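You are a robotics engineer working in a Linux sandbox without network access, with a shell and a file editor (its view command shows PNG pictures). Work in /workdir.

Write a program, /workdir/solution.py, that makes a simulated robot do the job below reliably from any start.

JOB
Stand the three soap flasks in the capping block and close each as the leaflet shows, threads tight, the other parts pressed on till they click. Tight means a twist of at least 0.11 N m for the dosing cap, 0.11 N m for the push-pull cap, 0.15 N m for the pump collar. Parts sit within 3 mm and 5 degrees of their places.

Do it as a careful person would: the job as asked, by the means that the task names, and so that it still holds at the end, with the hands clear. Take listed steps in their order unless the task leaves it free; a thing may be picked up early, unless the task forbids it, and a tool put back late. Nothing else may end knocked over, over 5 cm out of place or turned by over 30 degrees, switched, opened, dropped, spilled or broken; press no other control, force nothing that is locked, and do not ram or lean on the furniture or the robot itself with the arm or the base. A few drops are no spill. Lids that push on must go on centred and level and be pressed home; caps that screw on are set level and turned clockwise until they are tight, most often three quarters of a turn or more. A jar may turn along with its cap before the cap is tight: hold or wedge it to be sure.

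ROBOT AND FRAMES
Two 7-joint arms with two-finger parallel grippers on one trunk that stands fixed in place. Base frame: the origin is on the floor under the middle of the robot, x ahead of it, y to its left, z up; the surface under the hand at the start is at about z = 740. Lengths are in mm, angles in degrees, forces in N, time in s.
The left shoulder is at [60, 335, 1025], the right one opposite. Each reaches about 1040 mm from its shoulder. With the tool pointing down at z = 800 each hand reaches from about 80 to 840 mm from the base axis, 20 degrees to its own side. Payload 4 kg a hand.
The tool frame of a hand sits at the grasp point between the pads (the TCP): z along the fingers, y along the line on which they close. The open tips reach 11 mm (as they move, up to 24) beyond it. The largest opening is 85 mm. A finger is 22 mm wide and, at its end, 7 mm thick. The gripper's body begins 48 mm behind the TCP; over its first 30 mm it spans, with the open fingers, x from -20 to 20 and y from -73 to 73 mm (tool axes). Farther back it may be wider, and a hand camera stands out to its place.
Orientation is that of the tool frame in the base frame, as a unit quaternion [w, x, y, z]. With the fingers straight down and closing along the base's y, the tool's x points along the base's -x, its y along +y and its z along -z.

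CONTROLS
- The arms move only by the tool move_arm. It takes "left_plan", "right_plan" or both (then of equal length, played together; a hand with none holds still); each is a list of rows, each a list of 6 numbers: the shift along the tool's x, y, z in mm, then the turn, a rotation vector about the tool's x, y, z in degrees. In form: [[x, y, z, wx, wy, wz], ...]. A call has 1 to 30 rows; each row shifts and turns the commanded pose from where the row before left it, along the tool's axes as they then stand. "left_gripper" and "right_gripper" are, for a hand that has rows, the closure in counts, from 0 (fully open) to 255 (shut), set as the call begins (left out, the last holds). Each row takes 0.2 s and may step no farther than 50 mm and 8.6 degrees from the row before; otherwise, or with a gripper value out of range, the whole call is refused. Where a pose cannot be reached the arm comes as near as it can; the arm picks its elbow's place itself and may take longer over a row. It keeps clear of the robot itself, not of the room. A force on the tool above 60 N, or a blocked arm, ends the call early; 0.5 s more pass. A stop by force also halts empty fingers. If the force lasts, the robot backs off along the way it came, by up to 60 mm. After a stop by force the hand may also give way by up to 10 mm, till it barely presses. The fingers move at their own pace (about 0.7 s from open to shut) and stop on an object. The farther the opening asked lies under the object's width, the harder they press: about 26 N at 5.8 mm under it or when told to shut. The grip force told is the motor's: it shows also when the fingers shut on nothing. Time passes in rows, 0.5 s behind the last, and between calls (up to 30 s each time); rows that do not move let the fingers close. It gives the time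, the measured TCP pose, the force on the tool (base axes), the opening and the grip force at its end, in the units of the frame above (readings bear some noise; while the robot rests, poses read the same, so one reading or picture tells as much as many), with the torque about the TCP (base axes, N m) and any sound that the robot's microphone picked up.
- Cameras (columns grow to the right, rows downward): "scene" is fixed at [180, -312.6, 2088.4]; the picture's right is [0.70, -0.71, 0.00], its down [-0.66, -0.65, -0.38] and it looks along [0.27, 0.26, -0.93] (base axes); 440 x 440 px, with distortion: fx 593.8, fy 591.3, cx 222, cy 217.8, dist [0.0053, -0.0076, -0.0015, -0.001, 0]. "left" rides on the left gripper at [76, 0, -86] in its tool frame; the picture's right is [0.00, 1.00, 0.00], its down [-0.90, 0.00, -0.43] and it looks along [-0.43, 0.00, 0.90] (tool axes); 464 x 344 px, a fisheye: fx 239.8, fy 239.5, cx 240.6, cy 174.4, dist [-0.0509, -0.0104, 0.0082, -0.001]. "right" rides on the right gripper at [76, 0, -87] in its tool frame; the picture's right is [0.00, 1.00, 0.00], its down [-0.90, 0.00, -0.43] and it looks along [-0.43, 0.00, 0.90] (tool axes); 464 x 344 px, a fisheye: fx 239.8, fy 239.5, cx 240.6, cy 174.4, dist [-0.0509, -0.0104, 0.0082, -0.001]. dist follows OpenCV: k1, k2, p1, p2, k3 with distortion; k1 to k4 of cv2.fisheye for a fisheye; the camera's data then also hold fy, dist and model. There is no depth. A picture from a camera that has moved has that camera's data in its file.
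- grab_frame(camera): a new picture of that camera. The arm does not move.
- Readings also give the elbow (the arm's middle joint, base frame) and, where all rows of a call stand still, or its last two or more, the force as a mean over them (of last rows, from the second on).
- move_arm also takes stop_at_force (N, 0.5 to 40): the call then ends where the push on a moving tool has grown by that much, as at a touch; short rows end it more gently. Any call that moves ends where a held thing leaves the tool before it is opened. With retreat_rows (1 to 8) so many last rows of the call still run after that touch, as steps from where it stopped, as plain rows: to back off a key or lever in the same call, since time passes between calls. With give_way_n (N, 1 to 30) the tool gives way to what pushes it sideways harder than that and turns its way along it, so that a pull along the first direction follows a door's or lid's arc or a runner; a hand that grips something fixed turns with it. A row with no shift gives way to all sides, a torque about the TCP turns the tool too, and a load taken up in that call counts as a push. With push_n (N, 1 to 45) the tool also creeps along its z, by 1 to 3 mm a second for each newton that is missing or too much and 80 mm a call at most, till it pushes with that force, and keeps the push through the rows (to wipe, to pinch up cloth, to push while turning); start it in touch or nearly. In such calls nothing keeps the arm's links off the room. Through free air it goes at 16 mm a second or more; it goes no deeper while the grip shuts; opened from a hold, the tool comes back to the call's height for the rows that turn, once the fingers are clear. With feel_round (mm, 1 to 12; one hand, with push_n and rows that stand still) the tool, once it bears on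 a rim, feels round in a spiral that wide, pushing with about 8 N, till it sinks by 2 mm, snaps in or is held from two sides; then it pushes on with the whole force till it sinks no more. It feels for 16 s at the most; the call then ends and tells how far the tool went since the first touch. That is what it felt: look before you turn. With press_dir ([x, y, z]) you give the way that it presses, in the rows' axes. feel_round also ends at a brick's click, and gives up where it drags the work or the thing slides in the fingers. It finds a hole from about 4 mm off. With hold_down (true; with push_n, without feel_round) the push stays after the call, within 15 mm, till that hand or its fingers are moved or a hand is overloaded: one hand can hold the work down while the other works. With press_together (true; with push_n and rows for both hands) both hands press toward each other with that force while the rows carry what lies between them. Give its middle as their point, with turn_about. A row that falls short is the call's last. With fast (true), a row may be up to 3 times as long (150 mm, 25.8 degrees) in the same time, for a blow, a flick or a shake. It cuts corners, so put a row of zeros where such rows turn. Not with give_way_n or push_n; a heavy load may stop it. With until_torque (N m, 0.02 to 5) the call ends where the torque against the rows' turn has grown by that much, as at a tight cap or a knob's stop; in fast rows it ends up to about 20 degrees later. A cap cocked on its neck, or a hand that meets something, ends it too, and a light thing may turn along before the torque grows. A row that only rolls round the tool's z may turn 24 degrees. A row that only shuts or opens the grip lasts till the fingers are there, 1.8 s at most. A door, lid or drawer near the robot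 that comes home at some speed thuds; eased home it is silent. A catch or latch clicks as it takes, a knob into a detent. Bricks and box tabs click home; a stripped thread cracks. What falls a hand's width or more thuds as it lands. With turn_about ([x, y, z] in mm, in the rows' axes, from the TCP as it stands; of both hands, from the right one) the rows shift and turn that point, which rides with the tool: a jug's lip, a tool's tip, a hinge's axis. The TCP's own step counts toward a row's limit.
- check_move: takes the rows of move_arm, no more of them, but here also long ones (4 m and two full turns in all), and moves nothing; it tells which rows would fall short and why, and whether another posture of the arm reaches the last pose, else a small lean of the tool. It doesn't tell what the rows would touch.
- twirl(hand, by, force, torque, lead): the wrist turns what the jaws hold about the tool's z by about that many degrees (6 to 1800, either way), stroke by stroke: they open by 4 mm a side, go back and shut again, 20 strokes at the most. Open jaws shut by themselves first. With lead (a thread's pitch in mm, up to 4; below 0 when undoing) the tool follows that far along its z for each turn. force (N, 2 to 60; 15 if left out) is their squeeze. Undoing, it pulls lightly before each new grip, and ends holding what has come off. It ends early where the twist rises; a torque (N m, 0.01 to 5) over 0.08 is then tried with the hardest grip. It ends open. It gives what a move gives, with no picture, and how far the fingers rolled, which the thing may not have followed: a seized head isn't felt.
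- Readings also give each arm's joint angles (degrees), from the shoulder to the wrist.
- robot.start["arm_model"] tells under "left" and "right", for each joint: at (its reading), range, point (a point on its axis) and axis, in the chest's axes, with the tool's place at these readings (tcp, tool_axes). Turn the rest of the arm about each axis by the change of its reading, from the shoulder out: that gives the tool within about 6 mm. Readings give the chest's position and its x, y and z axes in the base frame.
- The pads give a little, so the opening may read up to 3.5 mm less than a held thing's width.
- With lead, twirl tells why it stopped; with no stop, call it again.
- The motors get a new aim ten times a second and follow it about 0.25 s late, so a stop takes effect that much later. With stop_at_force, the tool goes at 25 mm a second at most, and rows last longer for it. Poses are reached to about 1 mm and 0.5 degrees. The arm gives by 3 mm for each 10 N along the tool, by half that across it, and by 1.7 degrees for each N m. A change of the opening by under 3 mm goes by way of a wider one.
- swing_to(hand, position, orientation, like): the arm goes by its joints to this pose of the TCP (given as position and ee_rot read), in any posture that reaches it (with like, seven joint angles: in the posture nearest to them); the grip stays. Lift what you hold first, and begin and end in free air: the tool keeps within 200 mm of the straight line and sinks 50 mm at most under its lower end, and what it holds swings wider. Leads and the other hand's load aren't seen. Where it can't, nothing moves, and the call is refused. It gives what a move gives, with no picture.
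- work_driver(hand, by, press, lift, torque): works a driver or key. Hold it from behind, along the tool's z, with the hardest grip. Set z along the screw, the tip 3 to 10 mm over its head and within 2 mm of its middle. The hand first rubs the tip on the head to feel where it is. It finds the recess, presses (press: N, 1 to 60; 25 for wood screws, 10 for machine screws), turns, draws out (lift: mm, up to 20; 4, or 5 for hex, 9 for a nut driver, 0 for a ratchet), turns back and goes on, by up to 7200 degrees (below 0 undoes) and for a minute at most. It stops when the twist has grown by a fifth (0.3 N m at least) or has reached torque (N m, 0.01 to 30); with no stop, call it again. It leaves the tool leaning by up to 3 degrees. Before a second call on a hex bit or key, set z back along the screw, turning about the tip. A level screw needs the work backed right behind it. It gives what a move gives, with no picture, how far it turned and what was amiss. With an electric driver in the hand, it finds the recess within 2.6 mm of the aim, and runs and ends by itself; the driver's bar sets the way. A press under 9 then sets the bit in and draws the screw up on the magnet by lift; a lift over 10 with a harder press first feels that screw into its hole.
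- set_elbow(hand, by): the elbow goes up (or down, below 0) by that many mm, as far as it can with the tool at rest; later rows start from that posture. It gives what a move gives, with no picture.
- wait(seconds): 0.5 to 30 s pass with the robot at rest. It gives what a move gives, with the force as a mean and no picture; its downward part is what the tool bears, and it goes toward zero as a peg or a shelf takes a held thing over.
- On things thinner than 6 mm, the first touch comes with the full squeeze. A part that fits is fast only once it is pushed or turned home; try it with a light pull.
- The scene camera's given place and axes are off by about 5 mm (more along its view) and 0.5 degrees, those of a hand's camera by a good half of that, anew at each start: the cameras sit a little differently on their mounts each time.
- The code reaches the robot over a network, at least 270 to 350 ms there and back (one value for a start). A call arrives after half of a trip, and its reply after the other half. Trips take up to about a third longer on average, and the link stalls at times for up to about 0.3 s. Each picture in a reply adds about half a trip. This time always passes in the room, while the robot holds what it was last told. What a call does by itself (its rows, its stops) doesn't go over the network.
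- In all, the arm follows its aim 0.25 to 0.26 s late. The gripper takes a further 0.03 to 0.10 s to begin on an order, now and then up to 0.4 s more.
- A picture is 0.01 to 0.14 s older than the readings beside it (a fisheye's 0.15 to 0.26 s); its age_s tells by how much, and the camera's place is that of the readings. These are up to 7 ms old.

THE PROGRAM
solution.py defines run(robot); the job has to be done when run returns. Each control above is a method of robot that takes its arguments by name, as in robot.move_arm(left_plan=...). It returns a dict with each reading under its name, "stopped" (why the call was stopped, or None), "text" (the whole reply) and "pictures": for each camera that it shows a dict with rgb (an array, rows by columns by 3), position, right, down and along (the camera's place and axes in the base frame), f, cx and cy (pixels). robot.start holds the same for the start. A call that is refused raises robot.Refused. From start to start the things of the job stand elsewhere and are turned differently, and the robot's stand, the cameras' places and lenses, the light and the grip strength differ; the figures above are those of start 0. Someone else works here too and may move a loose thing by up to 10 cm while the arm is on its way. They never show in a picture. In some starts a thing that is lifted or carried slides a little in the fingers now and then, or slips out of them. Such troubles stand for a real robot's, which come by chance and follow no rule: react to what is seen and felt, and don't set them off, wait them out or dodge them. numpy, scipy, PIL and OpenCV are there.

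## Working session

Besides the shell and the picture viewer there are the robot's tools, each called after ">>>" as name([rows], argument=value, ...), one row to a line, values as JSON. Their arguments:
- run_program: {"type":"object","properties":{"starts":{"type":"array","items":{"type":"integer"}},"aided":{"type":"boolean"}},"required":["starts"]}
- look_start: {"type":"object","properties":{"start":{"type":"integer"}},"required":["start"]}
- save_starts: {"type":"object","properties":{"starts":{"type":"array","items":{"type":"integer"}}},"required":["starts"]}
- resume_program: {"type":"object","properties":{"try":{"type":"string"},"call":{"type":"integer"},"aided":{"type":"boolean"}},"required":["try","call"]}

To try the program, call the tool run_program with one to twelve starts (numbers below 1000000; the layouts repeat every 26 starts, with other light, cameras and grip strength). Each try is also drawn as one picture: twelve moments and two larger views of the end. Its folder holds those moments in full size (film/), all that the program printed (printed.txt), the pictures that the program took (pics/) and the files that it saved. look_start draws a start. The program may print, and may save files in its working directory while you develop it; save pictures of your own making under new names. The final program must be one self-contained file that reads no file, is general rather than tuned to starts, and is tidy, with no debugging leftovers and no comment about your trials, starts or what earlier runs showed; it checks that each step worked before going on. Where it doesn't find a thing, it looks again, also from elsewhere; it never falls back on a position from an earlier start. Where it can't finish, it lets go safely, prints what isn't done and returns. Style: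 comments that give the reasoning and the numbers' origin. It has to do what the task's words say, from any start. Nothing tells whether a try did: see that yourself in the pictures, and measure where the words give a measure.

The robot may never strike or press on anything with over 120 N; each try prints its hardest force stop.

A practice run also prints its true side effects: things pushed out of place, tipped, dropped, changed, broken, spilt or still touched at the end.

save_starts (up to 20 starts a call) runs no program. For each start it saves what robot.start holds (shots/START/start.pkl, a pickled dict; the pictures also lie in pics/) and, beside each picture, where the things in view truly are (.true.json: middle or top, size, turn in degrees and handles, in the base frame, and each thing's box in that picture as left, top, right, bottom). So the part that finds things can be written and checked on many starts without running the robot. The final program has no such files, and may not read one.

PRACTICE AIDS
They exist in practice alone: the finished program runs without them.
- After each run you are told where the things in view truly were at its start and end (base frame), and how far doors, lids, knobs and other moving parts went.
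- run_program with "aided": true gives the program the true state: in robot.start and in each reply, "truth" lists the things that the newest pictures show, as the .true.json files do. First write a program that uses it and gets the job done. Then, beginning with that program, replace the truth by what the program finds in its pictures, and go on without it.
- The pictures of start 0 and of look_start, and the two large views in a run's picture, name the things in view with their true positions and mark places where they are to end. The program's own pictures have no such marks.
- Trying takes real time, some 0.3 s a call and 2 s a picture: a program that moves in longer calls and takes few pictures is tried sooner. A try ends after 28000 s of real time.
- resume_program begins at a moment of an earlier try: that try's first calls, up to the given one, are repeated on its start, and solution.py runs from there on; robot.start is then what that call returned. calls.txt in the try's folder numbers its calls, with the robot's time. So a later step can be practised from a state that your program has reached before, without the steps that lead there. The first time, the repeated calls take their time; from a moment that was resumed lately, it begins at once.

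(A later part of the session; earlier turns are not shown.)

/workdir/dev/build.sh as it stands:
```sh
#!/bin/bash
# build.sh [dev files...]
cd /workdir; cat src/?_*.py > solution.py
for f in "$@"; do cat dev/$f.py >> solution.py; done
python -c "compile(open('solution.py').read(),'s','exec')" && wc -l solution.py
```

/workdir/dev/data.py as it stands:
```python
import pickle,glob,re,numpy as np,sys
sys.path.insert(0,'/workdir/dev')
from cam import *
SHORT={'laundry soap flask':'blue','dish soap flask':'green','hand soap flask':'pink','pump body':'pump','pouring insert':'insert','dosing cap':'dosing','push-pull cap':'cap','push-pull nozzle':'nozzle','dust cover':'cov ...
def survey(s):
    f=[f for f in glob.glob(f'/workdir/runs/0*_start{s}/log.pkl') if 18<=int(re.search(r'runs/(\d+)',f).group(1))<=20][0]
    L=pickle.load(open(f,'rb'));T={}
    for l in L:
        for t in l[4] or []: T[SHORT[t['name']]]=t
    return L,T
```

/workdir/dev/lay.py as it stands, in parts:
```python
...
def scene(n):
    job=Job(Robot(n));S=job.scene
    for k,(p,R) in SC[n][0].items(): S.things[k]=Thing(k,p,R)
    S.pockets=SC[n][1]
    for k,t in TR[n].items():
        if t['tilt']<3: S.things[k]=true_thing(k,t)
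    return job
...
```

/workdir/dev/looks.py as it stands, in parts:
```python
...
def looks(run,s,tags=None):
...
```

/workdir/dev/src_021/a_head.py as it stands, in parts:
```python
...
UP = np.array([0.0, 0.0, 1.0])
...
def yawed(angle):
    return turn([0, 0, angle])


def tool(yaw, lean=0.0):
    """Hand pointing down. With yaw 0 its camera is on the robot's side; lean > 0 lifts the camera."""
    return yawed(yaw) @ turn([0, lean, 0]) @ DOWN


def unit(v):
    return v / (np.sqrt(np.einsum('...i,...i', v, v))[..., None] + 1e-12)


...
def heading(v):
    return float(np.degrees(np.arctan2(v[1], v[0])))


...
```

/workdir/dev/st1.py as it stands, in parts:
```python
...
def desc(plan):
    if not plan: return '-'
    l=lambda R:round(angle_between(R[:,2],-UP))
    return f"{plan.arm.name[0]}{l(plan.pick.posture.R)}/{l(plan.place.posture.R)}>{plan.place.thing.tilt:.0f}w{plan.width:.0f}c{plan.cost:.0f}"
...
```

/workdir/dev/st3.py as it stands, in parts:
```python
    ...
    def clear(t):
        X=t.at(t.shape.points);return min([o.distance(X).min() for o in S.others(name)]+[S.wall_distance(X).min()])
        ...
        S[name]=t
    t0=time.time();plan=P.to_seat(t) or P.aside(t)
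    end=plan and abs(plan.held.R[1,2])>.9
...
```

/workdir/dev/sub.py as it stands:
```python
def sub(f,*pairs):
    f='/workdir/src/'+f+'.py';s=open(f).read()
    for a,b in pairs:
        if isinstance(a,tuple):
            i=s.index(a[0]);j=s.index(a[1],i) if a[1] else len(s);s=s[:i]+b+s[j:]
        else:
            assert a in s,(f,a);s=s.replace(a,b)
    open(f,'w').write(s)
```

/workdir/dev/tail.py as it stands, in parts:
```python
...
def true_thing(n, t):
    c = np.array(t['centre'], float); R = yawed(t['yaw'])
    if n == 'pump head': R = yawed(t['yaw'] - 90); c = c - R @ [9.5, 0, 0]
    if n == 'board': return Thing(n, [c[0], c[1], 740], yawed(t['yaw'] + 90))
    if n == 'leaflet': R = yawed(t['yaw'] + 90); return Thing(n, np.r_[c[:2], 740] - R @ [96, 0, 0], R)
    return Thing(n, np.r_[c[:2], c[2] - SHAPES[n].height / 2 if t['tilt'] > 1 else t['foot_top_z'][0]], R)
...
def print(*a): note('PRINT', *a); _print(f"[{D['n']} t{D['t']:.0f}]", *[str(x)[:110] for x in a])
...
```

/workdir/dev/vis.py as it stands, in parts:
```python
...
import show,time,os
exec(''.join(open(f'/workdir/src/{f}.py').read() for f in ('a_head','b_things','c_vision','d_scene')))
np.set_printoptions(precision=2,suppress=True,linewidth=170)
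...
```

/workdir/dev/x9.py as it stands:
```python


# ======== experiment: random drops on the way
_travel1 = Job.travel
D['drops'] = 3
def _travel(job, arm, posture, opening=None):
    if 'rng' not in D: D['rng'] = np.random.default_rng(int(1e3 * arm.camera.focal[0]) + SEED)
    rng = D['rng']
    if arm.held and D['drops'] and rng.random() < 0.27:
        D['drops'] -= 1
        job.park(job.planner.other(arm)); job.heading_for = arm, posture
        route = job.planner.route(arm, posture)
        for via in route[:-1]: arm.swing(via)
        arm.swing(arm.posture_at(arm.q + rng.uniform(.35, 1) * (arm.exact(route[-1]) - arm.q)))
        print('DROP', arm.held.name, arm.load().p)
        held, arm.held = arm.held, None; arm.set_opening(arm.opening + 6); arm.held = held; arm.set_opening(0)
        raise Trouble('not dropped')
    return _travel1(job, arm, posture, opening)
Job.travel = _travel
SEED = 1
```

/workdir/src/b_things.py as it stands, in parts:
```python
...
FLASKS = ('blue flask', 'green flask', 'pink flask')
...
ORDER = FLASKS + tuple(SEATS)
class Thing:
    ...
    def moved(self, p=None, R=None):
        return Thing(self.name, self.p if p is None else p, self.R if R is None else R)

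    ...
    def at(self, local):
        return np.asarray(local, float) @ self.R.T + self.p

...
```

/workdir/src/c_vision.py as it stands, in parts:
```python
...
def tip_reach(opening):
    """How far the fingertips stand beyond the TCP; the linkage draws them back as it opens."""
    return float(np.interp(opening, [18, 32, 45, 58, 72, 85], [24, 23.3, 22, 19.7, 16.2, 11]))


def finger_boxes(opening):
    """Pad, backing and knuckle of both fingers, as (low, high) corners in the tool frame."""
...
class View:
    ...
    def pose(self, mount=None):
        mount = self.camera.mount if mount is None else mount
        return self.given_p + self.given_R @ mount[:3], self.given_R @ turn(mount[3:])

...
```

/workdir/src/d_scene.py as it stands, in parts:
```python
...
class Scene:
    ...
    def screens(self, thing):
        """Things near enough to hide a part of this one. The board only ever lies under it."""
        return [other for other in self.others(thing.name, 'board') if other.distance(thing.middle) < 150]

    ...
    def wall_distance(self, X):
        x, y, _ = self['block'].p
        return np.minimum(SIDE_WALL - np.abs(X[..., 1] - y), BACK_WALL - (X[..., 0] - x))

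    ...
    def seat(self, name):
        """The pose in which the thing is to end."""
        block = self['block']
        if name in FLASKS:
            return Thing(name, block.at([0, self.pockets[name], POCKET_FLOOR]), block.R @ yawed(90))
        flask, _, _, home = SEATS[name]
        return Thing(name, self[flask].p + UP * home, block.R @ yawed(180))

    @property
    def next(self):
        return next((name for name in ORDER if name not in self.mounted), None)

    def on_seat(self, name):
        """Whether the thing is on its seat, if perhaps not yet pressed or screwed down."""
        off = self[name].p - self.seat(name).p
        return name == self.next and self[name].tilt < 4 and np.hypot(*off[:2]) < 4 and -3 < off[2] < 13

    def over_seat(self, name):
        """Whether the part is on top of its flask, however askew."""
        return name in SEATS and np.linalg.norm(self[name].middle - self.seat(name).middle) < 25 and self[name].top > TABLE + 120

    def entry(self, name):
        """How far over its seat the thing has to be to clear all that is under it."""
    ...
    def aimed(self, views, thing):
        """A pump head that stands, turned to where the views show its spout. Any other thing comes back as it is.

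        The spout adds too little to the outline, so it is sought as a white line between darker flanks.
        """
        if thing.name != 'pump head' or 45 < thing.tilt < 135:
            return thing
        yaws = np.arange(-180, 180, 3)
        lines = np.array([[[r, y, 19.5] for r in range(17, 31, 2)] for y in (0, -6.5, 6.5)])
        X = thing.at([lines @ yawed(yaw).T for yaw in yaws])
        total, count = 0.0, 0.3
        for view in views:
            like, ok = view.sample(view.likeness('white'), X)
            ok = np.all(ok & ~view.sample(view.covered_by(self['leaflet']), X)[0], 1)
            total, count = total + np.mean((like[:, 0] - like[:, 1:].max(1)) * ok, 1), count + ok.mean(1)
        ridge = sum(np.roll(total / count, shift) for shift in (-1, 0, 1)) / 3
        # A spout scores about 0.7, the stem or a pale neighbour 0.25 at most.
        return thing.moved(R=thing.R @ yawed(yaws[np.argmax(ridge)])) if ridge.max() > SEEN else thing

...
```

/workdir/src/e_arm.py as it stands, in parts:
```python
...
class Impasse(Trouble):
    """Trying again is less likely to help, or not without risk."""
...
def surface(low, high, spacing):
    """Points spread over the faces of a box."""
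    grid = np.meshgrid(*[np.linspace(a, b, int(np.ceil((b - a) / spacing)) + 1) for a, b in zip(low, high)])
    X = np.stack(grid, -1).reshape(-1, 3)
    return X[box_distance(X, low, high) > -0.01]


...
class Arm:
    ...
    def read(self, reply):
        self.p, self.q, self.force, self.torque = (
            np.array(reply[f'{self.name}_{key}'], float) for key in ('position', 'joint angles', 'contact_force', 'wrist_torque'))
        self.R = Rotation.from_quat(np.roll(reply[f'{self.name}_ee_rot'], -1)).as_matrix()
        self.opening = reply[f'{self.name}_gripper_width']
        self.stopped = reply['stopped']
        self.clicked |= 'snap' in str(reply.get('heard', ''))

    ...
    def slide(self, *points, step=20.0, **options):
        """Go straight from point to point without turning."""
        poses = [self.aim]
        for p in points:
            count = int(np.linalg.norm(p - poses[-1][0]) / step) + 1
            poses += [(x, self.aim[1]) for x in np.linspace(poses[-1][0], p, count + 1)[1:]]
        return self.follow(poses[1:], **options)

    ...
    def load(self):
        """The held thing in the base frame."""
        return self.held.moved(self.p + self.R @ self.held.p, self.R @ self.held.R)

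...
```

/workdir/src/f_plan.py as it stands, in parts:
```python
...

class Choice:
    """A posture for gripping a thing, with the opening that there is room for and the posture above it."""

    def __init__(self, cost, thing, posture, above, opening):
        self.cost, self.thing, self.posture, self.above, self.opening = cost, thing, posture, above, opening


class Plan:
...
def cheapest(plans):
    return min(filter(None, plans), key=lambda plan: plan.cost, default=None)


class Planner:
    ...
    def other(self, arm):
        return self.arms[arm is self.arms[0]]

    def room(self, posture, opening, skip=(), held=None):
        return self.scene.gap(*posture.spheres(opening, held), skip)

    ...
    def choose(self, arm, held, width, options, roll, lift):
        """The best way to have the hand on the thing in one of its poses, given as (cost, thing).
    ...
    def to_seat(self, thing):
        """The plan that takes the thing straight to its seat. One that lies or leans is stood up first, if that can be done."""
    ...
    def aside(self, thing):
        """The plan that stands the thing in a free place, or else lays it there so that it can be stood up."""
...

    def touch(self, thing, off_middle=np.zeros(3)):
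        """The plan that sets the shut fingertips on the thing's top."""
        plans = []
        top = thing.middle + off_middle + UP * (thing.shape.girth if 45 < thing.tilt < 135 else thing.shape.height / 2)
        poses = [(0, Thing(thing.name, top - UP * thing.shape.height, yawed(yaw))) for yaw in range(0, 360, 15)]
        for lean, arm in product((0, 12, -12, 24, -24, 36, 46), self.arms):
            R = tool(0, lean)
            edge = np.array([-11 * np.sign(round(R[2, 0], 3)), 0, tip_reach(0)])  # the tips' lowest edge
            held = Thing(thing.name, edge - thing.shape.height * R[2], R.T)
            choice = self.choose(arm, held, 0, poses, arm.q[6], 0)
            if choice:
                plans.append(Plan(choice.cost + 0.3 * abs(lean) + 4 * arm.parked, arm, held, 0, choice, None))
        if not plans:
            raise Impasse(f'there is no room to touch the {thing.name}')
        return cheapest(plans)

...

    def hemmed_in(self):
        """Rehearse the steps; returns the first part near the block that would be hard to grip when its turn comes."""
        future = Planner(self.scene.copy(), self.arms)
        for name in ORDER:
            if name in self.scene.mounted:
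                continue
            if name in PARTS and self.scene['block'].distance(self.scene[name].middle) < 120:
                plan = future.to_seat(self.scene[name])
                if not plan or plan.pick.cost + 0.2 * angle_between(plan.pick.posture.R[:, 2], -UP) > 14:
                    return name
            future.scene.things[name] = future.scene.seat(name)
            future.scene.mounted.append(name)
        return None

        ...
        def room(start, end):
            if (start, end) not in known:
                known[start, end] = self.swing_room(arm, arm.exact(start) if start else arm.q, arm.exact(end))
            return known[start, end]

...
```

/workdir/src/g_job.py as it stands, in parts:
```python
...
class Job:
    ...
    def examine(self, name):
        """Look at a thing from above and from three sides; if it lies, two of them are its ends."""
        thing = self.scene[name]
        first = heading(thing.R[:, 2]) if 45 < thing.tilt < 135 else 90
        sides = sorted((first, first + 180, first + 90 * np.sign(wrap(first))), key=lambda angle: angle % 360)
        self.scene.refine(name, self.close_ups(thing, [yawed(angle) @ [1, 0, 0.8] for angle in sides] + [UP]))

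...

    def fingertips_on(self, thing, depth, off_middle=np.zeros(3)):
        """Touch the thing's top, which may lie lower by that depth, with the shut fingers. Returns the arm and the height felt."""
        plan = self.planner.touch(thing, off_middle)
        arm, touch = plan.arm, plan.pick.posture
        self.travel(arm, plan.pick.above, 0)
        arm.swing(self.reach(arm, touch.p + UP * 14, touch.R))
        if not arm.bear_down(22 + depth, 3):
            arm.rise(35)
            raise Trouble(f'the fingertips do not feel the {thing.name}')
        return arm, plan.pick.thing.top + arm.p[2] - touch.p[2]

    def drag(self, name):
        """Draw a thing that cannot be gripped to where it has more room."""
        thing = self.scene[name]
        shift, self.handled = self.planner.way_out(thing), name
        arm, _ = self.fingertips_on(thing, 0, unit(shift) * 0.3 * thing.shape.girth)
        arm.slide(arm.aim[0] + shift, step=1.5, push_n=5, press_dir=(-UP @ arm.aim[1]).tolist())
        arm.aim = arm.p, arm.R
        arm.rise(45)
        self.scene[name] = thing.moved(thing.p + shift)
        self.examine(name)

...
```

```bash
cd /workdir/dev; cat > t9.py <<'E'
from looks import *
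for run,ss in (('033',range(116,128)),('027',(1,3,4,7,8,10,13,14))):
  for s in ss:
    L=pickle.load(open(f'/workdir/runs/{run}_start{s}/looks.pkl','rb'));T={}
    for l in L[:8]: T.update(l['truth'])
    l=L[8];out=[]
    for n in ORDER:
        if n not in l['scene']: continue
        p,R,m=l['scene'][n];th=Thing(n,p,R);t=T[n]
        e=np.linalg.norm((true_thing(n,t).p-p)[:2] if t['tilt']<3 else (np.array(t['centre'])-th.middle)[:2])
        if e>2 or abs(th.tilt-t['tilt'])>5 or m<.35: out.append(f"{n} e{e:.1f} m{m:.2f} t{th.tilt:.0f}/{t['tilt']}")
    print(run,s,'; '.join(out))
E
python t9.py
```

```text
033 116 dust cover e2.1 m0.65 t0/0
033 117 green flask e2.1 m0.61 t0/0; pink flask e2.1 m0.58 t0/0; dust cover e2.3 m0.60 t0/0; collar e2.9 m0.56 t0/0
033 118 push-pull cap e4.2 m0.79 t0/14
033 119 collar e3.4 m0.64 t0/0
033 120 nozzle e2.1 m0.83 t0/0; dust cover e1.9 m0.84 t180/0
033 121 collar e2.5 m0.68 t0/22
033 122 collar e4.7 m0.57 t0/0
033 123 dust cover e1.1 m0.81 t180/0
033 124 
033 125 collar e3.6 m0.63 t0/0
033 126 collar e5.2 m0.42 t0/0
033 127 collar e3.0 m0.63 t0/0
027 1 
027 3 
027 4 
027 7 dust cover e0.6 m0.74 t180/0; collar e2.4 m0.82 t0/0
027 8 
027 10 green flask e2.3 m0.71 t0/0; collar e2.1 m0.84 t0/0; pump head e2.2 m0.94 t0/0
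027 13 green flask e2.2 m0.66 t0/0; nozzle e2.6 m0.78 t0/0; collar e3.5 m0.53 t0/0
027 14 push-pull cap e4.0 m0.79 t0/14
```

```bash
cd /workdir/dev; cat > e.py <<'E'
from sub import sub
sub('f_plan',(("""    def touch(self, thing""","""    def hemmed_in("""),'''    def touch(self, thing, stroke):
        """The plan that sets the shut fingertips on the thing's top, with room for a level stroke from there."""
        plans, shape = [], thing.shape
        top = thing.middle + 0.3 * shape.girth * unit(stroke) + UP * (shape.girth if thing.lies else shape.height / 2)
        poses = [Thing(thing.name, top - UP * shape.height, yawed(yaw)) for yaw in range(0, 360, 15)]
        for lean, arm in product((0, 12, -12, 24, -24, 36, 46, 56), self.arms):
            R = tool(0, lean)
            edge = np.array([-11 * np.sign(round(R[2, 0], 3)), 0, tip_reach(0)])  # the tips' lowest edge
            held = Thing(thing.name, edge - shape.height * R[2], R.T)
            roomy = [(0, pose) for pose in poses
                     if not stroke.any() or self.choose(arm, held, 0, [(0, pose.moved(pose.p + stroke))], 0, 0)]
            choice = self.choose(arm, held, 0, roomy, arm.q[6], 0)
            plans.append(choice and Plan(choice.cost + 0.3 * abs(lean) + 4 * arm.parked, arm, held, 0, choice, None))
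        return cheapest(plans)

    def ways_out(self, thing):
        """Up to eight different strokes that would drag the thing over its floor to where the fingers have more room."""
        others, floor, width = self.scene.screens(thing), self.scene.floor(thing.middle), 2 * thing.shape.girth + 6
        body = thing.at(thing.shape.points[::3])
        body[:, 2] = np.maximum(body[:, 2], floor + 5)
        fingers = np.vstack([surface(*box, 11) for box in finger_boxes(width)]) - UP * tip_reach(width)
        yaws = heading(thing.R[:, 2]) + np.arange(0, 180, 90 if thing.lies else 15)
        hands = np.array([fingers @ tool(yaw).T for yaw in yaws]) + UP * (floor + 4)

        def distance(X):
            return np.min([other.distance(X) for other in others] + [self.scene.wall_distance(X)], 0)

        options, least = [], min(distance(body).min(), 1) - 0.5
        for angle in range(0, 360, 15):
            for length in range(4, 41, 2):
                stroke = yawed(angle) @ [length, 0, 0]
                if distance(body + stroke).min() < least or self.scene.floor(thing.middle + 1.2 * stroke) != floor:
                    break
                end = dragged(thing, stroke).middle * [1, 1, 0]
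                # Beyond 700 mm from a shoulder, the arm can no longer lean the hand as it likes.
                far = min(np.hypot(*(end - arm.shoulder)[:2]) for arm in self.arms) - 700
                options.append((0.1 * length + 0.3 * max(far, 0) - min(distance(hands + end).min(1).max(), 10), stroke))
        strokes = []
        for _, stroke in sorted(options, key=lambda option: option[0]):
            if all(np.linalg.norm(stroke - other) > 14 for other in strokes):
                strokes.append(stroke)
        return strokes[:8]

    def way_out(self, thing):
        """The stroke after which the thing can be gripped, or else the longest of the three most promising."""
        strokes = [stroke for stroke in self.ways_out(thing) if self.touch(thing, stroke)]
        if not strokes:
            raise Impasse(f'the {thing.name} is stuck where it cannot be gripped')
        return next((stroke for stroke in strokes if self.aside(dragged(thing, stroke))), max(strokes[:3], key=np.linalg.norm))

'''),
('''class Choice:
''','''def dragged(thing, stroke):
    """The thing after fingertips on it have made that stroke. Where it rolls under them, it follows only half the way."""
    across = unit(np.cross(UP, thing.R[:, 2])) * (thing.lies and thing.name not in (*FLASKS, 'pump head'))
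    return thing.moved(thing.p + stroke - across * (stroke @ across) / 2)


class Choice:
'''))
sub('b_things',('''    @property
    def bottom(self):
''','''    @property
    def lies(self):
        return 45 < self.tilt < 135

    @property
    def bottom(self):
'''))
sub('d_scene',("or 45 < thing.tilt < 135:","or thing.lies:"))
sub('g_job',("if 45 < thing.tilt < 135 else 90","if thing.lies else 90"),
("""depth, off_middle=np.zeros(3)):""","""depth, stroke=np.zeros(3)):"""),
("""        plan = self.planner.touch(thing, off_middle)
""","""        plan = self.planner.touch(thing, stroke)
        if plan is None:
            raise Impasse(f'there is no room to touch the {thing.name}')
"""),
("""        shift, self.handled = self.planner.way_out(thing), name
        arm, _ = self.fingertips_on(thing, 0, unit(shift) * 0.3 * thing.shape.girth)
        arm.slide(arm.aim[0] + shift,""","""        stroke, self.handled = self.planner.way_out(thing), name
        arm, _ = self.fingertips_on(thing, 0, stroke)
        arm.slide(arm.aim[0] + stroke,"""),
("thing.moved(thing.p + shift)","dragged(thing, stroke)"))
E
python e.py; python - <<'E'
s=open('st3.py').read()
s=s[:s.index("    t0=time.time();plan")]+'''    t0=time.time();out=[];near=min(S.others(name),key=lambda o:o.distance(t.at(t.shape.points)).min());head=f"{i} {n} {name} {(t.middle-b)[:2].round()} t{t.tilt:.0f} y{yaw:.0f} {near.name} {clear(t):.0f}"
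    for k in range(6):
        plan=P.to_seat(t) or P.aside(t)
        if plan: break
        try: st=P.way_out(t)
        except Trouble as e: out.append('STUCK %d'%len(P.ways_out(t)));break
        out.append(str(st[:2].round()));t=S[name]=dragged(t,st)
    print(head,*out,desc(plan),'%.0fs'%(time.time()-t0),flush=True)
'''
open('st3.py','w').write(s)
E
(timeout 570 python st3.py 1 60 > /tmp/a1.txt 2>&1 &  timeout 570 python st3.py 2 60 > /tmp/a2.txt 2>&1; wait); cat /tmp/a[12].txt | wc -l; cat /tmp/a[12].txt | grep -E "\].*\]| - |Error" | sed 's/  */ /g'
```

```text
120
1 13 push-pull cap [ 53. -100.] t119 y147 block 0 [ -0. -40.] [-20. -35.] r17/40>90w30c23 25s
5 20 dosing cap [-60. 6.] t90 y302 block 1 [-29. 17.] l15/0>90w40c15 29s
7 9 nozzle [ 114. -182.] t90 y310 board 4 [-6. 10.] r18/18>90w18c19 11s
10 18 dosing cap [98. 43.] t90 y242 block 37 [-25. 7.] [ 5. 17.] [-10. 39.] l23/18>90w36c37 64s
19 23 collar [166. -60.] t90 y277 leaflet 1 [-35. -20.] r15/45>90w18c22 7s
23 13 dust cover [170. -98.] t90 y269 leaflet 1 [-28. 28.] l30/15>90w29c17 7s
27 2 nozzle [ 46. -114.] t90 y90 block 1 STUCK 8 - 13s
28 15 dust cover [ 342. -150.] t90 y279 leaflet 10 STUCK 8 - 1s
34 3 collar [ -31. -145.] t90 y22 block 0 [-22. 0.] r18/18>90w32c11 20s
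37 2 nozzle [133. -31.] t90 y222 leaflet 1 STUCK 8 - 10s
39 20 collar [57. 34.] t90 y24 block 5 STUCK 8 - 17s
44 9 collar [56. 4.] t90 y71 block 1 STUCK 8 - 17s
48 7 dust cover [146. 92.] t90 y300 leaflet 1 [-35. 20.] l15/15>90w29c21 8s
49 2 collar [-54. 47.] t90 y239 block 0 [-39. -10.] r44/46>0w32c18 34s
55 2 dosing cap [100. -19.] t90 y103 leaflet 25 [-35. -20.] r0/15>90w40c27 17s
2 17 nozzle [ 59. -17.] t90 y348 pump head 6 STUCK 6 - 9s
5 2 dosing cap [ 63. -11.] t90 y146 block 1 [ 18. -31.] r23/18>90w36c26 16s
8 21 dust cover [162. 41.] t90 y351 leaflet 0 [-39. 10.] l18/18>90w28c16 7s
15 1 dosing cap [ 140. -104.] t90 y285 leaflet 0 [-28. -28.] r23/18>90w36c22 7s
17 16 nozzle [ 49. -47.] t90 y38 block 1 STUCK 8 - 11s
18 5 dust cover [ 27. -148.] t90 y74 block 1 [ 10. -39.] r0/0>90w28c22 17s
25 5 dosing cap [ 117. -135.] t90 y347 leaflet 0 [-40. 0.] r15/0>90w36c17 7s
32 6 nozzle [ 36. -167.] t90 y215 board 4 [-6. 10.] r15/0>90w18c35 15s
35 25 dosing cap [63. 18.] t90 y57 block 1 [25. 25.] l0/45>90w40c25 12s
36 16 push-pull cap [109. -26.] t90 y264 leaflet 0 [-19. 33.] [-11. 11.] [-12. -3.] [-12. -3.] [-12. -3.] [-12. -3.] - 169s
40 8 dosing cap [ 64. -80.] t90 y39 block 1 [30. 0.] r23/18>90w36c36 9s
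50 20 dosing cap [-60. -16.] t90 y244 block 1 [-29. -8.] r44/46>0w36c26 24s
59 10 collar [143. 265.] t90 y248 leaflet 0 [-40. 0.] l30/15>90w18c16 9s
```

```bash
cd /workdir; ls -ld --time-style=full-iso runs/035* runs/036* | awk '{print $7,$9}' | sort | sed -n '1p;2p;$p'; sed -i 's/^SEED = 1/SEED = 2/; s/^D\[.drops.\] = 3/D["drops"] = 4/; s/rng.random() < 0.27/rng.random() < (0.12 if arm.held.name in FLASKS else 0.36)/' dev/x9.py; dev/build.sh tail x9; python -c "import ast;ast.parse(open('solution.py').read())"; cd dev; timeout 300 python mock.py 2>&1 | tail -5 | cut -c1-250
```

```text
05:06:26.676884301 runs/035_start0
05:30:18.480933648 runs/036_start12
06:02:46.989000802 runs/036_start6
2201 solution.py
```

```bash
cd /workdir/dev; tail -12 mock.py | cut -c1-200; timeout 300 python mock.py 0 13 2>&1 | tail -5 | cut -c1-250
```

```text
    def pick(plan):
        l=lambda R:round(angle_between(R[:,2],-UP))
        out.append(f"{plan.held.name.split()[0][:4]}{'-'+plan.held.name[-3:] if plan.held.name=='pump head' else ''}:{plan.arm.name[0].upper()}{l(plan.pick.posture.R)}/{l(plan.place.posture.R)}"+(f'c{
    job.pick=pick;job.search=lambda :(_ for _ in ()).throw(KeyError('stop'));dr=job.drag;job.drag=lambda n:(out.append('DRAG'),dr(n));globals()['print']=lambda *a:out.append('<'+str(a[0])[:70]+'>')
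    t0=time.time()
    try: job.do()
    except (Trouble,KeyError) as e: out.append(f'FAIL {e}')
    return f'{n}: '+' '.join(out)+f' | t{st["t"]:.0f} cpu{time.time()-t0:.0f}'
if __name__=='__main__':
    from multiprocessing import Pool
    ss=[int(a) for a in sys.argv[1:]] or range(26)
    for r in Pool(2).imap(mock,ss): sys.stdout.write(r+'\n')
0: blue:L0/0 gree:L0/0 pink:L0/0 inse:L0/0 dosi:R24/24 push:L0/0 nozz:L0/0 dust:L0/0 pump:R12/12 coll:R12/12 pump-ead:R12/12 | t543 cpu33
13: ex:nozz blue:L0/0 gree:L0/0 pink:L0/0 inse:L0/0 dosi:R24/24 push:L12/12 nozz:R18/12* nozz:L0/0 dust:L0/0 pump:R12/12 coll:R24/24 pump-ead:L12/12 | t637 cpu52
```

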